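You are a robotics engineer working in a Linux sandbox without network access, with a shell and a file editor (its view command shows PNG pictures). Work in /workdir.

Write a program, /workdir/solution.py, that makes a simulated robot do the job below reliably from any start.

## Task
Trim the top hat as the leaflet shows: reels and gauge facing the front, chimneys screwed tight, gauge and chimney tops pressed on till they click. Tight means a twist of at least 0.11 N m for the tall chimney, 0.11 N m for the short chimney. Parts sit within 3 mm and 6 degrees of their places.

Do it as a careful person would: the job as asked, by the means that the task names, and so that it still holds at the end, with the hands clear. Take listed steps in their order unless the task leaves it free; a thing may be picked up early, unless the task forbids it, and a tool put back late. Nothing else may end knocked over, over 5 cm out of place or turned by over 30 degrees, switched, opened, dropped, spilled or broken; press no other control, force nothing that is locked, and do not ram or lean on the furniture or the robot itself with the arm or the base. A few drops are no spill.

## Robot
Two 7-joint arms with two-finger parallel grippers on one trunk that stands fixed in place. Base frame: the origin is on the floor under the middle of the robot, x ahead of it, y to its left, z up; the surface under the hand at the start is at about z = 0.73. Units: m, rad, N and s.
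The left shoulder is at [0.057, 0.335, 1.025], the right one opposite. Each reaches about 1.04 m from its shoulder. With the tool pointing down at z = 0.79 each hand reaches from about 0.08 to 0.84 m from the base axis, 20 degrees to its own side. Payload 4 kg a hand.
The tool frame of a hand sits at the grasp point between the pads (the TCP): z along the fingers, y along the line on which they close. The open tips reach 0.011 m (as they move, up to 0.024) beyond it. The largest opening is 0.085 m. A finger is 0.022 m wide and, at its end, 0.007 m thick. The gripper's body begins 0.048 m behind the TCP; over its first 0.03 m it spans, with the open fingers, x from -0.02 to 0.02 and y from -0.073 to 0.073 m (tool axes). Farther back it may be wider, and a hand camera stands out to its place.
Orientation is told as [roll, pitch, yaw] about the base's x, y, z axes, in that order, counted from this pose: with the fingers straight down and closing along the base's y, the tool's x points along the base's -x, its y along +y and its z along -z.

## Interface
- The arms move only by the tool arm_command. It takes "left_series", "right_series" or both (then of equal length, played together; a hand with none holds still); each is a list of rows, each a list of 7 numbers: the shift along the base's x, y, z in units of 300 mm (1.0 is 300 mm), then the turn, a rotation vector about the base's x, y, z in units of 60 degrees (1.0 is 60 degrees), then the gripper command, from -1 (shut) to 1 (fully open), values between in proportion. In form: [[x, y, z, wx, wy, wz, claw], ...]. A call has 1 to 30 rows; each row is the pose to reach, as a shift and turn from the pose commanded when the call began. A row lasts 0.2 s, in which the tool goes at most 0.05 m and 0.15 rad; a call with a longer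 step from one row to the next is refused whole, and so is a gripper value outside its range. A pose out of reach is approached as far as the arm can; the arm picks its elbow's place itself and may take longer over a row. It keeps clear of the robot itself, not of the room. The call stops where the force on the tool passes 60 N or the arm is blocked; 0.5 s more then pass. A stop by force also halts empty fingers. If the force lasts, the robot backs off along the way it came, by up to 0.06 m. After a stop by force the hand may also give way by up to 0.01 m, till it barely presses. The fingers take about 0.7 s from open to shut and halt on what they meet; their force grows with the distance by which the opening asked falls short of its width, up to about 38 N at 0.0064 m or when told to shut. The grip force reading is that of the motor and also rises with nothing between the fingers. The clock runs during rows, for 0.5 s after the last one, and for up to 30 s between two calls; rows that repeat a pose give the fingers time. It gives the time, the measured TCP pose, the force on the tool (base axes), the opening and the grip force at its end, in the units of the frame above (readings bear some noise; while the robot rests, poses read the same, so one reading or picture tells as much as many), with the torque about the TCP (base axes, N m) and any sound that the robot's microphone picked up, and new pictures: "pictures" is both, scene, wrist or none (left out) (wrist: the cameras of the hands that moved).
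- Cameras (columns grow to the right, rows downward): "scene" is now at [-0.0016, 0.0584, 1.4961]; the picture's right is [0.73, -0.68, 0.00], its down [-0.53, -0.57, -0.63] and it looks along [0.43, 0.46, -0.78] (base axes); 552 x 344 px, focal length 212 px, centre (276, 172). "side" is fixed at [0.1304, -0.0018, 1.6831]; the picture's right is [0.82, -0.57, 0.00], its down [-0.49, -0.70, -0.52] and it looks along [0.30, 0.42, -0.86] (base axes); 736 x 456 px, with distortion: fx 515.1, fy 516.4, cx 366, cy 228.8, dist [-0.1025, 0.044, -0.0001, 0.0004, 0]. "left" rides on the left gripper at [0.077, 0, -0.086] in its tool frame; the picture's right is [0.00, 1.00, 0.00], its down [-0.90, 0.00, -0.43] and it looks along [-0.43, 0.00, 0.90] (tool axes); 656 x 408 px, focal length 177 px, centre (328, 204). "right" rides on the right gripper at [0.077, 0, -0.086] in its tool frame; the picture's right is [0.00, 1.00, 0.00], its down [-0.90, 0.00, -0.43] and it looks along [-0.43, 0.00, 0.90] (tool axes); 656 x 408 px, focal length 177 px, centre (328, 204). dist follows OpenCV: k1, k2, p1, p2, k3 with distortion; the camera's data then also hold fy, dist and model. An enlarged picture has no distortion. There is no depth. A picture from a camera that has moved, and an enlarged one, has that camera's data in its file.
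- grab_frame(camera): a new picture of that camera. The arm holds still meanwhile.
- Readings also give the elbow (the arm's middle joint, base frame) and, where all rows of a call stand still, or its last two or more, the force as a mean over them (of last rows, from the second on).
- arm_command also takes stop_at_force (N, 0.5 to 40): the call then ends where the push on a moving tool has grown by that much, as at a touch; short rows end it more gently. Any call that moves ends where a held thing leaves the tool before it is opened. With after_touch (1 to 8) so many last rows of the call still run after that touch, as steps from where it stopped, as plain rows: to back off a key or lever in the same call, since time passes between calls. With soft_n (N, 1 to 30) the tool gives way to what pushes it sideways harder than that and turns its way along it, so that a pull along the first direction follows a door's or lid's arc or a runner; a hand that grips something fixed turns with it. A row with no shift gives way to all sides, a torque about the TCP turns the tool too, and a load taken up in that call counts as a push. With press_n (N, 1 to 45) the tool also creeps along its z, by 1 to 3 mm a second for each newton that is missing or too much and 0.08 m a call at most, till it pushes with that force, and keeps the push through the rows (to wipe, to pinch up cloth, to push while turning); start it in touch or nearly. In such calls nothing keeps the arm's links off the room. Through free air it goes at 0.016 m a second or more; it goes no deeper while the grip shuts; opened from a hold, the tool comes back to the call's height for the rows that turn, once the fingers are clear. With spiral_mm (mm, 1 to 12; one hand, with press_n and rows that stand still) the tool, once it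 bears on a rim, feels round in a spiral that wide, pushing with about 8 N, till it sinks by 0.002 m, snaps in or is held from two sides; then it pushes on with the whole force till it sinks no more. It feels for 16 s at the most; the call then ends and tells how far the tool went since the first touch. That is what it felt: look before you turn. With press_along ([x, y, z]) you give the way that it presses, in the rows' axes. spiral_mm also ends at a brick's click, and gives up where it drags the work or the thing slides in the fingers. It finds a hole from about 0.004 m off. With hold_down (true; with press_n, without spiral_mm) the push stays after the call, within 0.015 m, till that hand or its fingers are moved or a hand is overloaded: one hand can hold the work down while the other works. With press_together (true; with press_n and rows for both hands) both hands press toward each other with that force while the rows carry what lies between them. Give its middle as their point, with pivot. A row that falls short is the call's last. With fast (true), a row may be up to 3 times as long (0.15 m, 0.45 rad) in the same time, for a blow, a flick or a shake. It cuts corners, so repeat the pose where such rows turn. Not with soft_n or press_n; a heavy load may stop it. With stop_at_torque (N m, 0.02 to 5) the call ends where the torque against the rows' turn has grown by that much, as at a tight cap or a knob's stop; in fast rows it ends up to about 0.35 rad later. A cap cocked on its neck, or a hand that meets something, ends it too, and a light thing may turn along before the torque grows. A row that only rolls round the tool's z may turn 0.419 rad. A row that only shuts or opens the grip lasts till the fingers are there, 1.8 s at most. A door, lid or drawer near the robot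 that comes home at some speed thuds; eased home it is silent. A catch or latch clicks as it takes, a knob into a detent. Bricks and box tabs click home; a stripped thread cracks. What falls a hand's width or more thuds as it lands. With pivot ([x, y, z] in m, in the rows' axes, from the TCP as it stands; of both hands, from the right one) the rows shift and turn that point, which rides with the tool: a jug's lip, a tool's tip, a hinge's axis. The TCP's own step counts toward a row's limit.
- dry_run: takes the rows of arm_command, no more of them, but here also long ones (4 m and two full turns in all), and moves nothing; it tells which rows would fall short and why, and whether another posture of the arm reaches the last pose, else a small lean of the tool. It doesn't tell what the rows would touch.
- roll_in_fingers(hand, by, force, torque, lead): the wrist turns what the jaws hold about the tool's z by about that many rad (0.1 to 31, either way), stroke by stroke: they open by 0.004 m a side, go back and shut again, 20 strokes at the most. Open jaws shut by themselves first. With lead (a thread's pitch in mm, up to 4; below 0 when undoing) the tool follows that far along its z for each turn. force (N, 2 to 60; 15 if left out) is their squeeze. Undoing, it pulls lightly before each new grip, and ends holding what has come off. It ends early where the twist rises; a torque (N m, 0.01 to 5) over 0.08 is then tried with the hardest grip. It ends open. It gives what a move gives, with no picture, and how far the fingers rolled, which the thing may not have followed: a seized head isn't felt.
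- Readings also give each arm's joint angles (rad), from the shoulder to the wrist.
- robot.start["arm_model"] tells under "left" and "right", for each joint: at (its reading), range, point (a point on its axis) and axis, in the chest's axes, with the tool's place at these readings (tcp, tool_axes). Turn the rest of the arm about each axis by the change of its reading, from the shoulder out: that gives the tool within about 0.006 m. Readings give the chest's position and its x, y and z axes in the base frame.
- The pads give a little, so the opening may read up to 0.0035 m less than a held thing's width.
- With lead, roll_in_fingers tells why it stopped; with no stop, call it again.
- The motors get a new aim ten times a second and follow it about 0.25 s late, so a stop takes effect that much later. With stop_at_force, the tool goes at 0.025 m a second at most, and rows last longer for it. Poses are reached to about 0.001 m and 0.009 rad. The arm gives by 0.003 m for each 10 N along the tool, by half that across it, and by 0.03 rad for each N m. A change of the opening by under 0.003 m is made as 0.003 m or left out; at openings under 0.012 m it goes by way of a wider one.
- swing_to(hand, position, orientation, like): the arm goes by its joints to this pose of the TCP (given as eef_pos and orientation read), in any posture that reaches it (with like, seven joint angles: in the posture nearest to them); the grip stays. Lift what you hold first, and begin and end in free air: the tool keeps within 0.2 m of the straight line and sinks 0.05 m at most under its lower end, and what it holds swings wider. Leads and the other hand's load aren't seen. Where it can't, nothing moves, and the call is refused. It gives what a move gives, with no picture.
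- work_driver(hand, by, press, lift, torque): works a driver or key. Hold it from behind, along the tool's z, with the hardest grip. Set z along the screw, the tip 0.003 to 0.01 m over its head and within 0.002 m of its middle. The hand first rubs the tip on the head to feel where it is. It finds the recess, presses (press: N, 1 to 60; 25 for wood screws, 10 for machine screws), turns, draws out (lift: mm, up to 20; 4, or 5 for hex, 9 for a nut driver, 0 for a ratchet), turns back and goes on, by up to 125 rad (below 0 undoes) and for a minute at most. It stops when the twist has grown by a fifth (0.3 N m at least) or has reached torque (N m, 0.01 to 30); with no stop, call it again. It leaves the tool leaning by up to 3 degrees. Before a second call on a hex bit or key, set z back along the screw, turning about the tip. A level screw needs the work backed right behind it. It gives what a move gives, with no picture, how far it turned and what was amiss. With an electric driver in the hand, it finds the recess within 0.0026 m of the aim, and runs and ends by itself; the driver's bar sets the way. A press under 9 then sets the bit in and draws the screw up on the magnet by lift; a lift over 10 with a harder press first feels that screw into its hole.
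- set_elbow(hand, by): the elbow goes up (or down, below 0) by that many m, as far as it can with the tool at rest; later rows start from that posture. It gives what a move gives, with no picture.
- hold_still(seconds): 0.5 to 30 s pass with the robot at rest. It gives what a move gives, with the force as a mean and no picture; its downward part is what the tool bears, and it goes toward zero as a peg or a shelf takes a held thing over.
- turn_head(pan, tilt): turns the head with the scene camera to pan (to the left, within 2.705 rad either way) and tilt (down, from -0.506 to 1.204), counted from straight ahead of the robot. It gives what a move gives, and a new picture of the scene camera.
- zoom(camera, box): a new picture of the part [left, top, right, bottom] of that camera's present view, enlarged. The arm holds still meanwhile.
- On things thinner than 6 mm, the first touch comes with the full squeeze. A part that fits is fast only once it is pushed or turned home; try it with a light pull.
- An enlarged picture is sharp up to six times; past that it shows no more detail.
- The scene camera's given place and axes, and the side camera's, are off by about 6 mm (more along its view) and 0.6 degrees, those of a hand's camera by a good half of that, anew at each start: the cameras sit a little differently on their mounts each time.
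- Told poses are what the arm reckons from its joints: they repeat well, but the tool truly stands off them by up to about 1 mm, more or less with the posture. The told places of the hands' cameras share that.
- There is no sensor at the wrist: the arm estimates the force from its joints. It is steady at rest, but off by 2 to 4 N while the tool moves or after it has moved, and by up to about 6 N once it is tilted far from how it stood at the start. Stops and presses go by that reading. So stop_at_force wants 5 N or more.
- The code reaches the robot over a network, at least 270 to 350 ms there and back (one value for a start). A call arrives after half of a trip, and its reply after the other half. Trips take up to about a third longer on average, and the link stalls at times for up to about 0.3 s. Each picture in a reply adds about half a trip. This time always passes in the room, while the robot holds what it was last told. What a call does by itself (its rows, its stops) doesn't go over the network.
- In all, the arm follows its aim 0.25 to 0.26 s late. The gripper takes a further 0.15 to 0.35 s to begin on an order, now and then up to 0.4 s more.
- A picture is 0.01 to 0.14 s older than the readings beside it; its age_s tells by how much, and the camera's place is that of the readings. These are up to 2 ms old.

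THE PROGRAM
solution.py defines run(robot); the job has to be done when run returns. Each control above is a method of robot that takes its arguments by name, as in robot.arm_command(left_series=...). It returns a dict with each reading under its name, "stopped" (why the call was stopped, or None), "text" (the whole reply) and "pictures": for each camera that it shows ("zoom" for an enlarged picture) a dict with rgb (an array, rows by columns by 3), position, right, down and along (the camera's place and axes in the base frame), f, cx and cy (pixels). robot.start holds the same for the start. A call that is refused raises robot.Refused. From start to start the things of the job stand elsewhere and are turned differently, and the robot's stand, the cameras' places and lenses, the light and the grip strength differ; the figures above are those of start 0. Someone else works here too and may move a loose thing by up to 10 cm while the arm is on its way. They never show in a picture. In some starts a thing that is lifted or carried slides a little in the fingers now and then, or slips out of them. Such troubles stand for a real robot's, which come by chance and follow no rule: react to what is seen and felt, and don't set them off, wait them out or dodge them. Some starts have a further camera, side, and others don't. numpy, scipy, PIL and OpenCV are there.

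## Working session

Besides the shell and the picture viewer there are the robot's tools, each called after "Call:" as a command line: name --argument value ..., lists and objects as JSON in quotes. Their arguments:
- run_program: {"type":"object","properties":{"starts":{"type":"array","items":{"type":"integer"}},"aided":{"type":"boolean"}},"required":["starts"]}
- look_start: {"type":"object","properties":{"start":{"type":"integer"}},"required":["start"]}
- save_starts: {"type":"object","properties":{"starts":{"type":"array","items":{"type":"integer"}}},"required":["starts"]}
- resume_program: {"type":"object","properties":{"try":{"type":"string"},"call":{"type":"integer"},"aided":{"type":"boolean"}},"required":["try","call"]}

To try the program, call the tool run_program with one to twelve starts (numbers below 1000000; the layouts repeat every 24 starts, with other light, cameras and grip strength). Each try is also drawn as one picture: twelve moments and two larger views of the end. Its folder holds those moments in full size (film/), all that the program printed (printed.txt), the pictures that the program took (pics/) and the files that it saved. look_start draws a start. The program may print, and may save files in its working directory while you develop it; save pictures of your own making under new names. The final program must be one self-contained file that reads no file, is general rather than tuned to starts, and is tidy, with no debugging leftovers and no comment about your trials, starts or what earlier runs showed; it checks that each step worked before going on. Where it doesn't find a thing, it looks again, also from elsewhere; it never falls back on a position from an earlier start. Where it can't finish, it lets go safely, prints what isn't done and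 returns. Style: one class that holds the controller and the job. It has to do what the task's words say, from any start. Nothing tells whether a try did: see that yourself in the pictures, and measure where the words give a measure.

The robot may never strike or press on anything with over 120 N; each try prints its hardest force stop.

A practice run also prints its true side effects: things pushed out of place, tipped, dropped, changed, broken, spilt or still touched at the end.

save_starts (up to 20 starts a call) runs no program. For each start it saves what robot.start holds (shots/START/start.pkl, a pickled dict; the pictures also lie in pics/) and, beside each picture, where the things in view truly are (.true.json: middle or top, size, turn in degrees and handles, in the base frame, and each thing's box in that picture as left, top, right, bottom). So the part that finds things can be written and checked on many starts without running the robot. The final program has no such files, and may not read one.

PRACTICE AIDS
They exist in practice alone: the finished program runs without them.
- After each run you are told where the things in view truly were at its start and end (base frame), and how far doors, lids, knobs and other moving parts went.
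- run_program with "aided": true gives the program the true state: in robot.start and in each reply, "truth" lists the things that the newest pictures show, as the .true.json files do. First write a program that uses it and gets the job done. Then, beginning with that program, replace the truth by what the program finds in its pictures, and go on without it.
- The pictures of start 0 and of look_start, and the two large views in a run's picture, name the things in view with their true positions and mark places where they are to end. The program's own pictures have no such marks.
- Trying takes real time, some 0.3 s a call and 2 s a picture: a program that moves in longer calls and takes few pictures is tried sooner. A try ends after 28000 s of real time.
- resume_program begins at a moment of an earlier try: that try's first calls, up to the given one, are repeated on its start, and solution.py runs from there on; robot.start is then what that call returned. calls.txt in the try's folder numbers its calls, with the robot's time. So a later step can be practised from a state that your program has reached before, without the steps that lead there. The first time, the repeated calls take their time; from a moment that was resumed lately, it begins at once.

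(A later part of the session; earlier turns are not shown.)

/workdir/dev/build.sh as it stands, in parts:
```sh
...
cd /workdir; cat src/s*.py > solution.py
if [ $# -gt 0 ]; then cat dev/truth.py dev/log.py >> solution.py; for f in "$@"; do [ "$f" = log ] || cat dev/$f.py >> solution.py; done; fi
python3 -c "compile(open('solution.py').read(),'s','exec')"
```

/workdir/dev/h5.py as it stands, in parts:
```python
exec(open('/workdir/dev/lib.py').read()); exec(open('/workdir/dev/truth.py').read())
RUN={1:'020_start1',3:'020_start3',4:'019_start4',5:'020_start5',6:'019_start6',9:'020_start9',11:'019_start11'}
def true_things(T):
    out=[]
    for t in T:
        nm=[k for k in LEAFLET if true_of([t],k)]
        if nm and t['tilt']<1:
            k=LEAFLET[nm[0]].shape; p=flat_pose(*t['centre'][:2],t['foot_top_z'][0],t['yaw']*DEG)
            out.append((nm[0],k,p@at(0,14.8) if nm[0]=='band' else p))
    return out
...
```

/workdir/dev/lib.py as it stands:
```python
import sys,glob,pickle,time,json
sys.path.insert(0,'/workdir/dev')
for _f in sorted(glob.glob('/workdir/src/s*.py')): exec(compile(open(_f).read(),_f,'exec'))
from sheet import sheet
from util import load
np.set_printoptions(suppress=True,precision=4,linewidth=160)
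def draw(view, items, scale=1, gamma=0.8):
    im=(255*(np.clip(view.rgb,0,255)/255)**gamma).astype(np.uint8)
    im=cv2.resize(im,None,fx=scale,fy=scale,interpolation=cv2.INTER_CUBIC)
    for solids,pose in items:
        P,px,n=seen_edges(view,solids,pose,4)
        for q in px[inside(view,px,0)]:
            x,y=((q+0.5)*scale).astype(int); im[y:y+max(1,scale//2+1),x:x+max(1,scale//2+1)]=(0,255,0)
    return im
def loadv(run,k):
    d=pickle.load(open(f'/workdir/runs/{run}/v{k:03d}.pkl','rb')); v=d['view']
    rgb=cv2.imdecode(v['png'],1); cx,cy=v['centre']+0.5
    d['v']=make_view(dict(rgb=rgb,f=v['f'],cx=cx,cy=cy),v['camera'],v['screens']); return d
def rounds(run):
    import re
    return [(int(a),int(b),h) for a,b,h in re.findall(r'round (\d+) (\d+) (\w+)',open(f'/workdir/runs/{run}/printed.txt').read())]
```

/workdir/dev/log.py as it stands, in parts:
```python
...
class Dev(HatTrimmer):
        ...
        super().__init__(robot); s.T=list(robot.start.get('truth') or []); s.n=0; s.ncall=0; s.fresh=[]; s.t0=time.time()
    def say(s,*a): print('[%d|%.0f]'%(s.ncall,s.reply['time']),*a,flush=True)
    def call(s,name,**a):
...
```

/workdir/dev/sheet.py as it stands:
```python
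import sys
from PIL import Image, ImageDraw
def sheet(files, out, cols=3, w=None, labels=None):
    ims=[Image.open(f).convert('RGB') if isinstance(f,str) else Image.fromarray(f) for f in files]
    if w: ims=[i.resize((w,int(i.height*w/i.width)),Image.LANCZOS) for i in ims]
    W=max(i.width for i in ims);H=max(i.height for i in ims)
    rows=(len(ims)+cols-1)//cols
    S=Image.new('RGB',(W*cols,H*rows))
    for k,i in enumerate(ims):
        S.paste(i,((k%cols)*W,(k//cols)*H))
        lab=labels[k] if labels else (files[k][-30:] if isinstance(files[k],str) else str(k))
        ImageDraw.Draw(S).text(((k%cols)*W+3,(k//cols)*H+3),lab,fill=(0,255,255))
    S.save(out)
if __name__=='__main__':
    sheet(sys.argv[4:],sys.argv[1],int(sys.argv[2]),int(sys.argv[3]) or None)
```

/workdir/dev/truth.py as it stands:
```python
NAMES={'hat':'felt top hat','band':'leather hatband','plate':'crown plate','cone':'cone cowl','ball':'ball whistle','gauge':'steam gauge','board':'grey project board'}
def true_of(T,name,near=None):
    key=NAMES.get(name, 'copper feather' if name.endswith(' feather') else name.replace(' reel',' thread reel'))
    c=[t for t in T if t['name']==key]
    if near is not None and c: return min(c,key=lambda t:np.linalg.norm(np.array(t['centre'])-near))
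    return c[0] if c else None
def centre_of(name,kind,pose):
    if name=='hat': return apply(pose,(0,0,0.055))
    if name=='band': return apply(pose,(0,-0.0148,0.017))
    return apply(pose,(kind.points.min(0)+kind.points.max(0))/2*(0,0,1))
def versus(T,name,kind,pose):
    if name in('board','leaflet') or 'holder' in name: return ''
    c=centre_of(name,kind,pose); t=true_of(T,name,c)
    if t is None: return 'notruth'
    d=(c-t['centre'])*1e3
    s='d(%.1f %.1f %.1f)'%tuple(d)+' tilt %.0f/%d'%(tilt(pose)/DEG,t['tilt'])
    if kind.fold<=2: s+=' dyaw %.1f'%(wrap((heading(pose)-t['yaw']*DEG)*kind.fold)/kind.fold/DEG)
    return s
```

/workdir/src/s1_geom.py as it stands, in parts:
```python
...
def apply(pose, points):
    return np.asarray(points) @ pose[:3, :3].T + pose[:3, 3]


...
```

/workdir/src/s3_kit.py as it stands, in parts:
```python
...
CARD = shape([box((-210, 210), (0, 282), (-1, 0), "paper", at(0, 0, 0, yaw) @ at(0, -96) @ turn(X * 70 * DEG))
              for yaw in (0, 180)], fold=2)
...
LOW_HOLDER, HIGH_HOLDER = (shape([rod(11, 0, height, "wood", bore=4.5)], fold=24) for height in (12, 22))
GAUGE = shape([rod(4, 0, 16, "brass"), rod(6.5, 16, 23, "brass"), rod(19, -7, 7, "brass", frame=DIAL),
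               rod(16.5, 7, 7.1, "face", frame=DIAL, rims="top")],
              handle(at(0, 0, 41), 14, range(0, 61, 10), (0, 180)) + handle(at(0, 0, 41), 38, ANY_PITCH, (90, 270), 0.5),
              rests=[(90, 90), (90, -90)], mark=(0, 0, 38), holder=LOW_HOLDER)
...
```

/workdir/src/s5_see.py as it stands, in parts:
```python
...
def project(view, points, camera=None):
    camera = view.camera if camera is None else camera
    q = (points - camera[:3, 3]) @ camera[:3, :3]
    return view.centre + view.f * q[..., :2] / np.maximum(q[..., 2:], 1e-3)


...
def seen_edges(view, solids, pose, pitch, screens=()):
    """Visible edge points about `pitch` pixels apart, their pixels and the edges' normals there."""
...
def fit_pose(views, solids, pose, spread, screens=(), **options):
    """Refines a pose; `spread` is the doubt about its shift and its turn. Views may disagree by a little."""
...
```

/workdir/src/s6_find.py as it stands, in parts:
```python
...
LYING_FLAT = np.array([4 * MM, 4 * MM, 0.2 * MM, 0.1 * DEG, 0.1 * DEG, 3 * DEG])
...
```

Call:
run_program --starts '[0,2,7,8,10,11,4,9]' --aided true

```text
start 0: the program ran to its end; ended at 142 s after 49 calls; force stops 0; side effects: none; picture: runs/022_start0/film.png
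truly, at the start (base frame, m): felt top hat middle [0.45, 0.5, 0.794], turned -90.0 degrees; leather hatband middle [0.45, 0.874, 0.756], turned 45.0 degrees; red thread reel middle [0.306, 0.231, 0.757], turned -172.0 degrees; yellow thread reel middle [0.325, 0.35, 0.757], turned -90.0 degrees; green thread reel middle [0.33, 0.17, 0.757], turned -90.0 degrees; blue thread reel middle [0.308, 0.3, 0.757], turned -67.0 degrees; purple thread reel middle [0.385, 0.195, 0.757], turned -90.0 degrees; copper feather middle [0.575, 0.245, 0.8], turned -90.0 degrees; copper feather middle [0.575, 0.185, 0.8], turned -90.0 degrees; crown plate middle [0.476, 0.275, 0.748], turned -90.0 degrees; tall chimney middle [0.51, 0.175, 0.773], turned -90.0 degrees; cone cowl middle [0.481, 0.114, 0.751], turned -6.0 degrees; short chimney middle [0.445, 0.175, 0.762], turned -90.0 degrees; ball whistle middle [0.266, 0.521, 0.743], turned -118.0 degrees; steam gauge middle [0.57, 0.32, 0.769], turned -90.0 degrees; grey project board middle [0.45, 0.5, 0.746], turned -90.0 degrees
truly, at the end (base frame, m): felt top hat middle [0.45, 0.5, 0.794], turned -90.0 degrees; leather hatband middle [0.45, 0.874, 0.756], turned 45.0 degrees; red thread reel middle [0.306, 0.231, 0.757], turned -172.0 degrees; yellow thread reel middle [0.325, 0.35, 0.757], turned -90.0 degrees; green thread reel middle [0.33, 0.17, 0.757], turned -90.0 degrees; blue thread reel middle [0.308, 0.3, 0.757], turned -67.0 degrees; purple thread reel middle [0.385, 0.195, 0.757], turned -90.0 degrees; copper feather middle [0.575, 0.245, 0.8], turned -90.0 degrees; copper feather middle [0.575, 0.185, 0.8], turned -90.0 degrees; crown plate middle [0.476, 0.275, 0.748], turned -90.0 degrees; tall chimney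 middle [0.51, 0.175, 0.773], turned -90.0 degrees; cone cowl middle [0.481, 0.114, 0.751], turned -6.0 degrees; short chimney middle [0.445, 0.175, 0.762], turned -90.0 degrees; ball whistle middle [0.266, 0.521, 0.743], turned -118.0 degrees; steam gauge middle [0.57, 0.32, 0.769], turned -90.0 degrees; grey project board middle [0.45, 0.5, 0.746], turned -90.0 degrees
[1|8] swing right [-1.85  0.48 -1.85  1.68  0.46  1.6   0.05] psi 43
[2|17] swing left [-1.84  0.48 -1.85  1.68  0.46  1.61  0.04] psi 43
[4|19] hat d(-3.6 4.5 0.0) tilt 0/0 dyaw -2.2
[10|33] calibrated left ['left'] [ 3.7  2.1 -7.9] [-0.02  0.25 -0.01] d(0.1 -0.2 -0.0) tilt 0/0 dyaw -0.4
[12|36] card v5 0.42 [-25. 252.] -1.7
[27|51] round 6 17 left
[33|96] close 18 19 [179. 121.   0.] ['band', 'ball', 'gauge', 'gauge holder']
[37|119] round 20 21 left
[41|131] close 22 23 [-365. -143.   -0.] ['ball']
[49|140] round 24 29 left
[49|140] missing []
[49|140]   ok plae 0.77 cone 0.73 shoy 0.69 rigr 0.66 lefr 0.58 grel 0.62 redl 0.66 purl 0.64 blul 0.60 taly 0.71 yell 0.59 gaue 0.54 band 0.68 ball 0.60

start 2: the program ran to its end; ended at 179 s after 53 calls; force stops 0; side effects: none; picture: runs/022_start2/film.png
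truly, at the start (base frame, m): felt top hat middle [0.742, 0.106, 0.794], turned -135.0 degrees; leather hatband middle [0.957, 0.319, 0.756], turned -81.0 degrees; red thread reel middle [0.459, -0.006, 0.757], turned 82.0 degrees; yellow thread reel middle [0.548, 0.088, 0.757], turned -135.0 degrees; green thread reel middle [0.424, -0.043, 0.757], turned -135.0 degrees; blue thread reel middle [0.506, 0.046, 0.757], turned -135.0 degrees; purple thread reel middle [0.483, -0.076, 0.757], turned 142.0 degrees; copper feather middle [0.651, -0.163, 0.8], turned -135.0 degrees; copper feather middle [0.608, -0.205, 0.8], turned -135.0 degrees; crown plate middle [0.602, -0.072, 0.748], turned -135.0 degrees; tall chimney middle [0.555, -0.166, 0.773], turned -135.0 degrees; cone cowl middle [0.428, -0.121, 0.751], turned -159.0 degrees; short chimney middle [0.509, -0.12, 0.762], turned -135.0 degrees; ball whistle middle [0.444, 0.078, 0.743], turned -68.0 degrees; steam gauge middle [0.7, -0.106, 0.769], turned -135.0 degrees
truly, at the end (base frame, m): felt top hat middle [0.742, 0.106, 0.794], turned -135.0 degrees; leather hatband middle [0.957, 0.319, 0.756], turned -81.0 degrees; red thread reel middle [0.459, -0.006, 0.757], turned 82.0 degrees; yellow thread reel middle [0.548, 0.088, 0.757], turned -135.0 degrees; green thread reel middle [0.424, -0.043, 0.757], turned -135.0 degrees; blue thread reel middle [0.506, 0.046, 0.757], turned -135.0 degrees; purple thread reel middle [0.483, -0.076, 0.757], turned 142.0 degrees; copper feather middle [0.651, -0.163, 0.8], turned -135.0 degrees; copper feather middle [0.608, -0.205, 0.8], turned -135.0 degrees; crown plate middle [0.602, -0.072, 0.748], turned -135.0 degrees; tall chimney middle [0.555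, -0.166, 0.773], turned -135.0 degrees; cone cowl middle [0.428, -0.121, 0.751], turned -159.0 degrees; short chimney middle [0.509, -0.12, 0.762], turned -135.0 degrees; ball whistle middle [0.444, 0.078, 0.743], turned -68.0 degrees; steam gauge middle [0.7, -0.106, 0.769], turned -135.0 degrees; grey project board middle [0.742, 0.106, 0.746], turned -135.0 degrees
[3|16] swing left [-1.85  0.47 -1.84  1.67  0.46  1.6   0.05] psi 43
[5|20] hat d(5.2 -2.3 -0.0) tilt 0/0 dyaw -0.1
[11|34] calibrated left ['left'] [-1.8  3.3 -6.5] [ 0.12 -0.06 -0.23] d(-0.2 0.2 -0.0) tilt 0/0 dyaw 0.2
[13|37] card v5 0.46 [-22. 258.] 0.2
[20|59] calibrated right ['left', 'right'] [ 0.9  0.1 -4.7] [ 0.08 -0.08 -0.1 ] d(-0.5 0.1 -0.0) tilt 0/0 dyaw 0.3
[36|76] round 9 20 right
[40|114] close 21 22 [312. -55.   0.] ['band', 'purple reel', 'cone', 'gauge', 'right feather', 'left feather', 'gauge holder', 'first feather holder', 'second feather holder']
[44|142] close 23 24 [316. 124.   0.] ['band', 'gauge', 'right feather', 'left feather', 'gauge holder', 'first feather holder', 'second feather holder']
[48|161] close 25 26 [180. 120.   0.] ['band', 'gauge', 'gauge holder']
[53|178] round 27 28 left
[53|178] missing []
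[53|178]   ok plae 0.83 shoy 0.68 grel 0.62 taly 0.71 redl 0.60 blul 0.59 yell 0.64 ball 0.75 purl 0.68 cone 0.81 rigr 0.65 lefr 0.69 gaue 0.59 band 0.71

start 7: the program ran to its end; ended at 162 s after 47 calls; force stops 0; side effects: none; picture: runs/022_start7/film.png
truly, at the start (base frame, m): felt top hat middle [0.4, 0.55, 0.794], turned -90.0 degrees; leather hatband middle [0.333, 0.873, 0.756], turned -140.0 degrees; red thread reel middle [0.275, 0.28, 0.757], turned -90.0 degrees; yellow thread reel middle [0.275, 0.4, 0.757], turned -90.0 degrees; green thread reel middle [0.27, 0.235, 0.757], turned 42.0 degrees; blue thread reel middle [0.275, 0.34, 0.757], turned -90.0 degrees; purple thread reel middle [0.345, 0.232, 0.757], turned -31.0 degrees; copper feather middle [0.525, 0.295, 0.8], turned -90.0 degrees; copper feather middle [0.525, 0.235, 0.8], turned -90.0 degrees; crown plate middle [0.459, 0.136, 0.748], turned -158.0 degrees; tall chimney middle [0.46, 0.225, 0.773], turned -90.0 degrees; cone cowl middle [0.222, 0.29, 0.742], turned 104.0 degrees; short chimney middle [0.395, 0.225, 0.762], turned -90.0 degrees; ball whistle middle [0.598, 0.21, 0.743], turned -106.0 degrees; steam gauge middle [0.52, 0.37, 0.769], turned -90.0 degrees; grey project board middle [0.4, 0.55, 0.746], turned -90.0 degrees
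truly, at the end (base frame, m): felt top hat middle [0.4, 0.55, 0.794], turned -90.0 degrees; leather hatband middle [0.333, 0.873, 0.756], turned -140.0 degrees; red thread reel middle [0.275, 0.28, 0.757], turned -90.0 degrees; yellow thread reel middle [0.347, 0.383, 0.757], turned -97.0 degrees; green thread reel middle [0.27, 0.235, 0.757], turned 42.0 degrees; blue thread reel middle [0.275, 0.34, 0.757], turned -90.0 degrees; purple thread reel middle [0.345, 0.232, 0.757], turned -31.0 degrees; copper feather middle [0.525, 0.295, 0.8], turned -90.0 degrees; copper feather middle [0.525, 0.235, 0.8], turned -90.0 degrees; crown plate middle [0.459, 0.136, 0.748], turned -158.0 degrees; tall chimney middle [0.46, 0.225, 0.773], turned -90.0 degrees; cone cowl middle [0.222, 0.29, 0.742], turned 104.0 degrees; short chimney middle [0.395, 0.225, 0.762], turned -90.0 degrees; ball whistle middle [0.598, 0.21, 0.743], turned -106.0 degrees; steam gauge middle [0.52, 0.37, 0.769], turned -90.0 degrees; grey project board middle [0.4, 0.55, 0.746], turned -90.0 degrees
[1|9] swing right [-1.84  0.48 -1.85  1.68  0.46  1.6   0.04] psi 43
[2|18] swing left [-1.84  0.48 -1.84  1.67  0.46  1.61  0.04] psi 43
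[4|19] hat d(2.8 1.2 0.0) tilt 0/0 dyaw -0.1
[10|33] calibrated left ['left'] [-0.5  2.6  0.6] [ 0.13 -0.28 -0.05] d(0.2 0.5 0.0) tilt 0/0 dyaw 0.5
[15|44] card v6 0.52 [  3. 331.] -1.6
[30|61] round 7 18 left
[34|101] close 19 20 [ 209. -128.   -0.] ['band', 'green reel', 'blue reel', 'gauge', 'gauge holder']
[38|126] close 21 22 [ 315. -134.   -0.] ['band', 'green reel', 'gauge', 'gauge holder']
[42|146] close 23 24 [181. 118.  -0.] ['band', 'gauge', 'gauge holder']
[47|161] round 25 26 left
[47|161] missing []
[47|161]   found yellow reel d(-72.8 17.5 0.0) tilt 0/0 0.58
[47|161]   ok rigr 0.60 lefr 0.62 plae 0.75 shoy 0.69 purl 0.60 cone 0.62 taly 0.74 redl 0.58 ball 0.74 blul 0.62 grel 0.64 gaue 0.58 band 0.73

start 8: the program ran to its end; ended at 139 s after 50 calls; force stops 0; side effects: none; picture: runs/022_start8/film.png
truly, at the start (base frame, m): felt top hat middle [0.742, 0.035, 0.794], turned -135.0 degrees; leather hatband middle [0.915, 0.296, 0.756], turned 13.0 degrees; red thread reel middle [0.463, -0.067, 0.757], turned -135.0 degrees; yellow thread reel middle [0.548, 0.018, 0.757], turned -135.0 degrees; green thread reel middle [0.424, -0.113, 0.757], turned -135.0 degrees; blue thread reel middle [0.506, -0.025, 0.757], turned -135.0 degrees; purple thread reel middle [0.481, -0.134, 0.757], turned -135.0 degrees; copper feather middle [0.65, -0.233, 0.8], turned -135.0 degrees; copper feather middle [0.608, -0.276, 0.8], turned -135.0 degrees; crown plate middle [0.371, -0.179, 0.748], turned -140.0 degrees; tall chimney middle [0.555, -0.237, 0.773], turned -135.0 degrees; cone cowl middle [0.6, 0.145, 0.742], turned 59.0 degrees; short chimney middle [0.495, -0.192, 0.752], turned -16.0 degrees; ball whistle middle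 [0.455, 0.018, 0.743], turned -167.0 degrees; steam gauge middle [0.7, -0.177, 0.769], turned -135.0 degrees
truly, at the end (base frame, m): felt top hat middle [0.742, 0.035, 0.794], turned -135.0 degrees; leather hatband middle [0.915, 0.296, 0.756], turned 13.0 degrees; red thread reel middle [0.463, -0.067, 0.757], turned -135.0 degrees; yellow thread reel middle [0.548, 0.018, 0.757], turned -135.0 degrees; green thread reel middle [0.424, -0.113, 0.757], turned -135.0 degrees; blue thread reel middle [0.506, -0.025, 0.757], turned -135.0 degrees; purple thread reel middle [0.481, -0.134, 0.757], turned -135.0 degrees; copper feather middle [0.65, -0.233, 0.8], turned -135.0 degrees; copper feather middle [0.608, -0.276, 0.8], turned -135.0 degrees; crown plate middle [0.371, -0.179, 0.748], turned -140.0 degrees; tall chimney middle [0.555, -0.237, 0.773], turned -135.0 degrees; cone cowl middle [0.6, 0.145, 0.742], turned 59.0 degrees; short chimney middle [0.495, -0.192, 0.752], turned -16.0 degrees; ball whistle middle [0.455, 0.018, 0.743], turned -167.0 degrees; steam gauge middle [0.7, -0.177, 0.769], turned -135.0 degrees; grey project board middle [0.742, 0.035, 0.746], turned -135.0 degrees
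[5|12] hat d(-1.3 0.5 -0.0) tilt 0/0 dyaw -0.6
[12|27] calibrated left ['left'] [-3.4  0.2  1.9] [ 0.11  0.19 -0.2 ] d(0.6 1.6 -0.0) tilt 0/0 dyaw 0.4
[14|30] card v5 0.51 [ 22. 327.] 0.9
[21|50] calibrated right ['left', 'right'] [ 0.5  3.1 -1.1] [-0.   -0.2  -0.05] d(0.4 -0.1 -0.0) tilt 0/0 dyaw 0.2
[37|67] round 9 20 right
[41|104] close 21 22 [315. 125.   0.] ['band', 'gauge', 'left feather', 'gauge holder', 'second feather holder']
[45|123] close 23 24 [179. 120.   0.] ['band', 'gauge', 'gauge holder']
[50|139] round 25 26 left
[50|139] missing []
[50|139]   ok rigr 0.61 cone 0.61 plae 0.73 redl 0.66 grel 0.63 purl 0.63 taly 0.70 blul 0.61 yell 0.65 shoy 0.60 ball 0.71 lefr 0.66 gaue 0.57 band 0.59

start 10: the program crashed; ended at 335 s after 90 calls; force stops 0; side effects: none; picture: runs/022_start10/film.png
truly, at the start (base frame, m): felt top hat middle [0.757, 0.004, 0.794], turned -135.0 degrees; leather hatband middle [0.954, 0.227, 0.756], turned 56.0 degrees; red thread reel middle [0.478, -0.1, 0.757], turned -135.0 degrees; yellow thread reel middle [0.563, -0.014, 0.757], turned -135.0 degrees; green thread reel middle [0.439, -0.146, 0.757], turned -135.0 degrees; blue thread reel middle [0.52, -0.057, 0.757], turned -135.0 degrees; purple thread reel middle [0.511, -0.162, 0.757], turned 50.0 degrees; copper feather middle [0.666, -0.265, 0.8], turned -135.0 degrees; copper feather middle [0.624, -0.308, 0.8], turned -135.0 degrees; crown plate middle [0.685, -0.354, 0.745], turned 134.0 degrees; tall chimney middle [0.571, -0.269, 0.773], turned -135.0 degrees; cone cowl middle [0.517, -0.289, 0.751], turned 175.0 degrees; short chimney middle [0.525, -0.223, 0.762], turned -135.0 degrees; ball whistle middle [0.459, -0.252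, 0.752], turned -7.0 degrees; steam gauge middle [0.716, -0.208, 0.769], turned -135.0 degrees; grey project board middle [0.757, 0.004, 0.746], turned -135.0 degrees
truly, at the end (base frame, m): felt top hat middle [0.757, 0.004, 0.794], turned -135.0 degrees; leather hatband middle [0.954, 0.227, 0.756], turned 56.0 degrees; red thread reel middle [0.478, -0.1, 0.757], turned -135.0 degrees; yellow thread reel middle [0.563, -0.014, 0.757], turned -135.0 degrees; green thread reel middle [0.439, -0.146, 0.757], turned -135.0 degrees; blue thread reel middle [0.52, -0.057, 0.757], turned -135.0 degrees; purple thread reel middle [0.511, -0.162, 0.757], turned 50.0 degrees; copper feather middle [0.666, -0.265, 0.8], turned -135.0 degrees; copper feather middle [0.624, -0.308, 0.8], turned -135.0 degrees; crown plate middle [0.685, -0.354, 0.745], turned 134.0 degrees; tall chimney middle [0.571, -0.269, 0.773], turned -135.0 degrees; cone cowl middle [0.517, -0.289, 0.751], turned 175.0 degrees; short chimney middle [0.525, -0.223, 0.762], turned -135.0 degrees; ball whistle middle [0.459, -0.252, 0.752], turned -7.0 degrees; steam gauge middle [0.716, -0.208, 0.769], turned -135.0 degrees
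[1|10] swing right [-1.84  0.48 -1.85  1.68  0.46  1.6   0.04] psi 43
[4|15] hat d(-5.6 -1.3 0.1) tilt 0/0 dyaw -1.2
[11|29] calibrated left ['left'] [-4.1 -5.4  4.7] [-0.26  0.09  0.11] d(-0.5 0.1 0.1) tilt 0/0 dyaw 0.2
[13|32] card v5 0.44 [-47. 267.] 0.4
[21|54] calibrated right ['left', 'right'] [-2.6 -3.1  0.9] [0.12 0.05 0.01] d(0.1 -1.3 0.1) tilt 0/0 dyaw 0.8
[36|67] round 9 20 right
[41|106] close 21 22 [316. 121.   0.] ['band', 'red reel', 'yellow reel', 'blue reel', 'plate', 'cone', 'ball', 'gauge', 'right feather', 'left feather', 'gauge holder', 'first feather holder', 'second feather holder']
[45|143] close 23 24 [181. 119.   0.] ['band', 'red reel', 'yellow reel', 'blue reel', 'plate', 'cone', 'gauge', 'left feather', 'gauge holder', 'second feather holder']
[49|179] close 25 26 [378.  31.   0.] ['band', 'red reel', 'yellow reel', 'blue reel', 'plate', 'cone', 'left feather', 'second feather holder']
[53|203] close 27 28 [285. 197.   0.] ['band', 'red reel', 'yellow reel', 'blue reel', 'plate', 'left feather', 'second feather holder']
[58|228] round 29 30 left
[66|248] round 31 36 left
[70|269] close 37 38 [ 149. -127.   -0.] ['red reel', 'yellow reel', 'blue reel', 'left feather', 'second feather holder']
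[74|287] close 39 40 [ 173. -154.   -0.] ['red reel', 'left feather', 'second feather holder']
[81|310] round 41 44 right
[90|333] round 45 50 left
[90|333] missing ['red reel', 'left feather', 'second feather holder']
[90|333]   found ball d(206.4 -13.5 0.1) tilt 0/0 0.57
[90|333]   ok taly 0.63 shoy 0.63 purl 0.61 grel 0.60 rigr 0.64 gaue 0.52 cone 0.77 plae 0.76 band 0.62 blul 0.58 yell 0.51
Traceback (most recent call last):
  File "solution.py", line 1764, in run
    b=Dev2(robot); b.get_ready()
                   ~~~~~~~~~~~^^
  File "solution.py", line 1635, in get_ready
    self.survey(list(LEAFLET))
    ~~~~~~~~~~~^^^^^^^^^^^^^^^
  File "solution.py", line 1754, in survey
    try: HatTrimmer.survey(s,names)
         ~~~~~~~~~~~~~~~~~^^^^^^^^^
  File "solution.py", line 1216, in survey
    raise Trouble("not seen anywhere: " + ", ".join(name for name in names if name not in self.things))
<run_path>.Trouble: not seen anywhere: red reel, left feather

start 11: the program ran to its end; ended at 185 s after 58 calls; force stops 0; side effects: none; picture: runs/022_start11/film.png
truly, at the start (base frame, m): felt top hat middle [0.39, 0.605, 0.794], turned -89.0 degrees; leather hatband middle [0.396, 0.965, 0.756], turned -41.0 degrees; red thread reel middle [0.268, 0.334, 0.757], turned -89.0 degrees; yellow thread reel middle [0.267, 0.454, 0.757], turned -89.0 degrees; green thread reel middle [0.274, 0.274, 0.757], turned -89.0 degrees; blue thread reel middle [0.268, 0.394, 0.757], turned -89.0 degrees; purple thread reel middle [0.329, 0.3, 0.757], turned -89.0 degrees; copper feather middle [0.518, 0.352, 0.8], turned -89.0 degrees; copper feather middle [0.519, 0.292, 0.8], turned -89.0 degrees; crown plate middle [0.419, 0.381, 0.748], turned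 -89.0 degrees; tall chimney middle [0.454, 0.281, 0.773], turned -89.0 degrees; cone cowl middle [0.348, 0.212, 0.751], turned 71.0 degrees; short chimney middle [0.404, 0.27, 0.752], turned 117.0 degrees; ball whistle middle [0.669, 0.298, 0.743], turned -79.0 degrees; steam gauge middle [0.494, 0.404, 0.746], turned -115.0 degrees; top hat leaflet middle [0.669, 0.6, 0.863], turned -90.0 degrees
truly, at the end (base frame, m): felt top hat middle [0.39, 0.605, 0.794], turned -89.0 degrees; leather hatband middle [0.396, 0.965, 0.756], turned -41.0 degrees; red thread reel middle [0.268, 0.334, 0.757], turned -89.0 degrees; yellow thread reel middle [0.267, 0.454, 0.757], turned -89.0 degrees; green thread reel middle [0.274, 0.274, 0.757], turned -89.0 degrees; blue thread reel middle [0.268, 0.394, 0.757], turned -89.0 degrees; purple thread reel middle [0.329, 0.3, 0.757], turned -89.0 degrees; copper feather middle [0.518, 0.352, 0.8], turned -89.0 degrees; copper feather middle [0.519, 0.292, 0.8], turned -89.0 degrees; crown plate middle [0.419, 0.381, 0.748], turned -89.0 degrees; tall chimney middle [0.454, 0.281, 0.773], turned -89.0 degrees; cone cowl middle [0.348, 0.212, 0.751], turned 71.0 degrees; short chimney middle [0.404, 0.27, 0.752], turned 117.0 degrees; ball whistle middle [0.669, 0.298, 0.743], turned -79.0 degrees; steam gauge middle [0.494, 0.404, 0.746], turned -115.0 degrees; grey project board middle [0.39, 0.605, 0.746], turned -89.0 degrees
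[1|8] swing right [-1.84  0.48 -1.85  1.67  0.46  1.61  0.04] psi 43
[2|17] swing left [-1.84  0.48 -1.85  1.68  0.46  1.6   0.04] psi 43
[4|18] hat d(0.9 -1.1 0.2) tilt 0/0 dyaw -0.8
[10|33] calibrated left ['left'] [-1.7 -1.   0.3] [ 0.04  0.08 -0.03] d(0.2 0.8 0.2) tilt 0/0 dyaw -0.9
[12|36] card v5 0.44 [-21. 249.] -0.7
[29|61] round 6 17 left
[33|100] close 18 19 [254. 128.   0.] ['band', 'yellow reel', 'short chimney', 'gauge', 'left feather', 'gauge holder', 'second feather holder']
[37|124] close 20 21 [340.  15.   0.] ['band', 'yellow reel', 'short chimney', 'gauge holder']
[41|140] close 22 23 [178. 121.   0.] ['band', 'yellow reel', 'gauge holder']
[46|160] round 24 25 left
[50|172] close 26 27 [-327. -154.   -1.] ['yellow reel']
[58|183] round 28 33 left
[58|183] missing []
[58|183]   found ball d(3.3 1.0 0.0) tilt 0/0 0.71
[58|183]   ok plae 0.79 rigr 0.62 purl 0.62 cone 0.61 redl 0.58 taly 0.75 blul 0.59 grel 0.57 lefr 0.60 gaue 0.59 shoy 0.63 band 0.71 yell 0.65

start 4: the program crashed; ended at 282 s after 90 calls; force stops 0; side effects: none; picture: runs/022_start4/film.png
truly, at the start (base frame, m): felt top hat middle [0.788, 0.091, 0.794], turned -135.0 degrees; leather hatband middle [1.019, 0.316, 0.756], turned -16.0 degrees; red thread reel middle [0.51, -0.013, 0.757], turned -135.0 degrees; yellow thread reel middle [0.594, 0.072, 0.757], turned -135.0 degrees; green thread reel middle [0.486, -0.06, 0.757], turned -125.0 degrees; blue thread reel middle [0.552, 0.03, 0.757], turned -135.0 degrees; purple thread reel middle [0.522, -0.089, 0.757], turned 52.0 degrees; copper feather middle [0.698, -0.178, 0.8], turned -135.0 degrees; copper feather middle [0.656, -0.221, 0.8], turned -135.0 degrees; crown plate middle [0.649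, -0.087, 0.748], turned -135.0 degrees; tall chimney middle [0.603, -0.182, 0.773], turned -135.0 degrees; cone cowl middle [0.504, -0.209, 0.751], turned -16.0 degrees; short chimney middle [0.557, -0.137, 0.762], turned -135.0 degrees; ball whistle middle [0.499, -0.126, 0.752], turned -136.0 degrees; steam gauge middle [0.748, -0.121, 0.769], turned -135.0 degrees
truly, at the end (base frame, m): felt top hat middle [0.788, 0.091, 0.794], turned -135.0 degrees; leather hatband middle [1.019, 0.316, 0.756], turned -16.0 degrees; red thread reel middle [0.51, -0.013, 0.757], turned -135.0 degrees; yellow thread reel middle [0.594, 0.072, 0.757], turned -135.0 degrees; green thread reel middle [0.486, -0.06, 0.757], turned -125.0 degrees; blue thread reel middle [0.552, 0.03, 0.757], turned -135.0 degrees; purple thread reel middle [0.522, -0.089, 0.757], turned 52.0 degrees; copper feather middle [0.698, -0.178, 0.8], turned -135.0 degrees; copper feather middle [0.656, -0.221, 0.8], turned -135.0 degrees; crown plate middle [0.649, -0.087, 0.748], turned -135.0 degrees; tall chimney middle [0.603, -0.182, 0.773], turned -135.0 degrees; cone cowl middle [0.504, -0.209, 0.751], turned -16.0 degrees; short chimney middle [0.557, -0.137, 0.762], turned -135.0 degrees; ball whistle middle [0.499, -0.126, 0.752], turned -136.0 degrees; steam gauge middle [0.748, -0.121, 0.769], turned -135.0 degrees
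[2|12] swing right [-1.85  0.48 -1.85  1.68  0.46  1.6   0.05] psi 44
[5|16] hat d(-0.1 4.2 -0.0) tilt 0/0 dyaw -0.8
[12|31] calibrated left ['left'] [-0.6 -2.9 -2.8] [-0.08  0.44  0.  ] d(0.6 0.8 -0.0) tilt 0/0 dyaw 0.9
[14|34] card v5 0.42 [-36. 256.] -0.1
[21|56] calibrated right ['left', 'right'] [ 2.  -5.2 -0.2] [ 0.28 -0.64  0.19] d(0.3 1.5 -0.0) tilt 0/0 dyaw -0.0
[36|69] round 9 20 right
[40|107] close 21 22 [ 210. -123.    0.] ['band', 'yellow reel', 'blue reel', 'gauge', 'gauge holder']
[44|126] close 23 24 [178. 121.   0.] ['band', 'gauge', 'gauge holder']
[49|154] round 25 26 left
[53|172] close 27 28 [-324. -141.    0.] ['gauge', 'gauge holder']
[61|188] round 29 34 left
[65|203] close 35 36 [ 131. -157.    0.] ['gauge', 'gauge holder']
[72|222] round 37 40 right
[77|241] close 41 42 [ 521. -221.    0.] ['gauge', 'gauge holder']
[81|259] close 43 44 [ 578. -117.    0.] ['gauge', 'gauge holder']
[90|280] round 45 50 left
[90|280] missing ['gauge', 'gauge holder']
[90|280]   ok rigr 0.64 lefr 0.65 taly 0.63 plae 0.75 shoy 0.67 cone 0.61 grel 0.60 purl 0.60 redl 0.65 ball 0.62 blul 0.60 yell 0.50 band 0.68
Traceback (most recent call last):
  File "solution.py", line 1764, in run
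    b=Dev2(robot); b.get_ready()
                   ~~~~~~~~~~~^^
  File "solution.py", line 1635, in get_ready
    self.survey(list(LEAFLET))
    ~~~~~~~~~~~^^^^^^^^^^^^^^^
  File "solution.py", line 1754, in survey
    try: HatTrimmer.survey(s,names)
         ~~~~~~~~~~~~~~~~~^^^^^^^^^
  File "solution.py", line 1216, in survey
    raise Trouble("not seen anywhere: " + ", ".join(name for name in names if name not in self.things))
<run_path>.Trouble: not seen anywhere: gauge

start 9: the program crashed; ended at 155 s after 57 calls; force stops 0; side effects: none; picture: runs/022_start9/film.png
truly, at the start (base frame, m): felt top hat middle [0.437, 0.493, 0.794], turned -90.0 degrees; leather hatband middle [0.451, 0.768, 0.756], turned 177.0 degrees; red thread reel middle [0.312, 0.223, 0.757], turned -90.0 degrees; yellow thread reel middle [0.312, 0.343, 0.757], turned -90.0 degrees; green thread reel middle [0.328, 0.161, 0.757], turned 3.0 degrees; blue thread reel middle [0.312, 0.283, 0.757], turned -90.0 degrees; purple thread reel middle [0.372, 0.188, 0.757], turned -90.0 degrees; copper feather middle [0.562, 0.238, 0.8], turned -90.0 degrees; copper feather middle [0.562, 0.178, 0.8], turned -90.0 degrees; crown plate middle [0.463, 0.268, 0.748], turned -90.0 degrees; tall chimney middle [0.497, 0.168, 0.773], turned -90.0 degrees; cone cowl middle [0.719, 0.288, 0.742], turned 166.0 degrees; short chimney middle [0.432, 0.168, 0.762], turned -90.0 degrees; ball whistle middle [0.385, 0.096, 0.752], turned 114.0 degrees; steam gauge middle [0.557, 0.313, 0.769], turned -90.0 degrees; grey project board middle [0.437, 0.493, 0.746], turned -90.0 degrees
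truly, at the end (base frame, m): felt top hat middle [0.437, 0.493, 0.794], turned -90.0 degrees; leather hatband middle [0.451, 0.768, 0.756], turned 177.0 degrees; red thread reel middle [0.312, 0.223, 0.757], turned -90.0 degrees; yellow thread reel middle [0.312, 0.343, 0.757], turned -90.0 degrees; green thread reel middle [0.328, 0.161, 0.757], turned 3.0 degrees; blue thread reel middle [0.312, 0.283, 0.757], turned -90.0 degrees; purple thread reel middle [0.372, 0.188, 0.757], turned -90.0 degrees; copper feather middle [0.562, 0.238, 0.8], turned -90.0 degrees; copper feather middle [0.562, 0.178, 0.8], turned -90.0 degrees; crown plate middle [0.463, 0.268, 0.748], turned -90.0 degrees; tall chimney middle [0.497, 0.168, 0.773], turned -90.0 degrees; cone cowl middle [0.719, 0.288, 0.742], turned 166.0 degrees; short chimney middle [0.432, 0.168, 0.762], turned -90.0 degrees; ball whistle middle [0.385, 0.096, 0.752], turned 114.0 degrees; steam gauge middle [0.557, 0.313, 0.769], turned -90.0 degrees; grey project board middle [0.437, 0.493, 0.746], turned -90.0 degrees
[1|9] swing right [-1.85  0.48 -1.85  1.67  0.46  1.61  0.04] psi 44
[2|16] swing left [-1.84  0.48 -1.85  1.68  0.46  1.61  0.04] psi 43
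[4|18] hat d(-5.3 -0.7 -0.0) tilt 0/0 dyaw -1.6
[12|36] calibrated left ['left'] [ 2.6 -1.8 -7.8] [0.09 0.45 0.06] d(-0.3 0.3 -0.0) tilt 0/0 dyaw -0.6
[14|39] card v5 0.44 [-32. 262.] -1.1
[29|56] round 6 17 left
[33|97] round 18 19 left
[41|115] round 20 25 left
[43|130] swing left [-1.85  0.48 -1.85  1.68  0.46  1.6   0.05] psi 43
[49|138] round 26 29 left
[57|153] round 30 35 left
[57|153] missing ['cone']
[57|153]   ok rigr 0.67 lefr 0.69 plae 0.84 gaue 0.58 shoy 0.75 taly 0.77 purl 0.65 redl 0.69 blul 0.63 yell 0.65 grel 0.64 ball 0.67 band 0.75
Traceback (most recent call last):
  File "solution.py", line 1764, in run
    b=Dev2(robot); b.get_ready()
                   ~~~~~~~~~~~^^
  File "solution.py", line 1635, in get_ready
    self.survey(list(LEAFLET))
    ~~~~~~~~~~~^^^^^^^^^^^^^^^
  File "solution.py", line 1754, in survey
    try: HatTrimmer.survey(s,names)
         ~~~~~~~~~~~~~~~~~^^^^^^^^^
  File "solution.py", line 1216, in survey
    raise Trouble("not seen anywhere: " + ", ".join(name for name in names if name not in self.things))
<run_path>.Trouble: not seen anywhere: cone
```

```bash
cd /workdir; python3 - <<'EOF'
p='dev/log.py'; s=open(p).read()
s=s.replace("*a,flush=True)","*a,file=open('log.txt','a'))")
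open(p,'w').write(s)
p='dev/lib.py'; s=open(p).read()
s=s.replace("open(f'/workdir/runs/{run}/printed.txt').read()","logof(run)")
s+='''
import os
def logof(run):
    f=f'/workdir/runs/{run}/log.txt'; return open(f if os.path.exists(f) else f'/workdir/runs/{run}/printed.txt').read()
def crop(v,pt,half,items,size=200):
    c=project(v,pt); r=half*v.f/np.linalg.norm(pt-v.camera[:3,3])*1.15; k=size/2/r
    im=cv2.warpAffine(v.rgb,np.array([[k,0,size/2-k*c[0]],[0,k,size/2-k*c[1]]]),(size,size),flags=cv2.INTER_CUBIC)
    for solids,pose in items:
        for q in seen_edges(v,solids,pose,5/k)[1]:
            x,y=((q-c)*k+size/2).round().astype(int)
            if 0<=x<size and 0<=y<size: im[y:y+1+size//300,x:x+1+size//300]=(0,255,255)
    return im
'''
open(p,'w').write(s)
EOF
cat > /tmp/a.py <<'EOF'
exec(open('/workdir/dev/h5.py').read().split("if __name__")[0])
ims=[]
for run,ks in (('022_start0',(18,19)),('022_start2',(25,26)),('022_start4',(23,24)),('022_start7',(23,24))):
    for k in ks:
        d=loadv(run,k); p=[p for nm,kd,p in true_things(d['allT']) if nm=='gauge'][0]; S=LOW_HOLDER.solids+GAUGE.solids
        q,sh=fit_pose([d['v']],S,p,LYING_FLAT/3); ims.append(crop(d['v'],apply(p,(0,0,.03)),.035,[(S,q)],390)); print(run,k,round(sh,2))
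for run,k in (('022_start11',5),('022_start9',5),('022_start8',5),('022_start7',6)):
    d=loadv(run,k); d2=loadv(run,k+4); ims.append(cv2.resize(draw(d['v'],[(CARD.solids,d2['things']['leaflet'][0])]),(390,243),interpolation=cv2.INTER_AREA))
sheet(ims,'dev/a.png',4)
EOF
OMP_NUM_THREADS=1 python3 /tmp/a.py
```

```text
022_start0 18 0.58
022_start0 19 0.53
022_start2 25 0.69
022_start2 26 0.43
022_start4 23 0.51
022_start4 24 0.4
022_start7 23 0.57
022_start7 24 0.58
```

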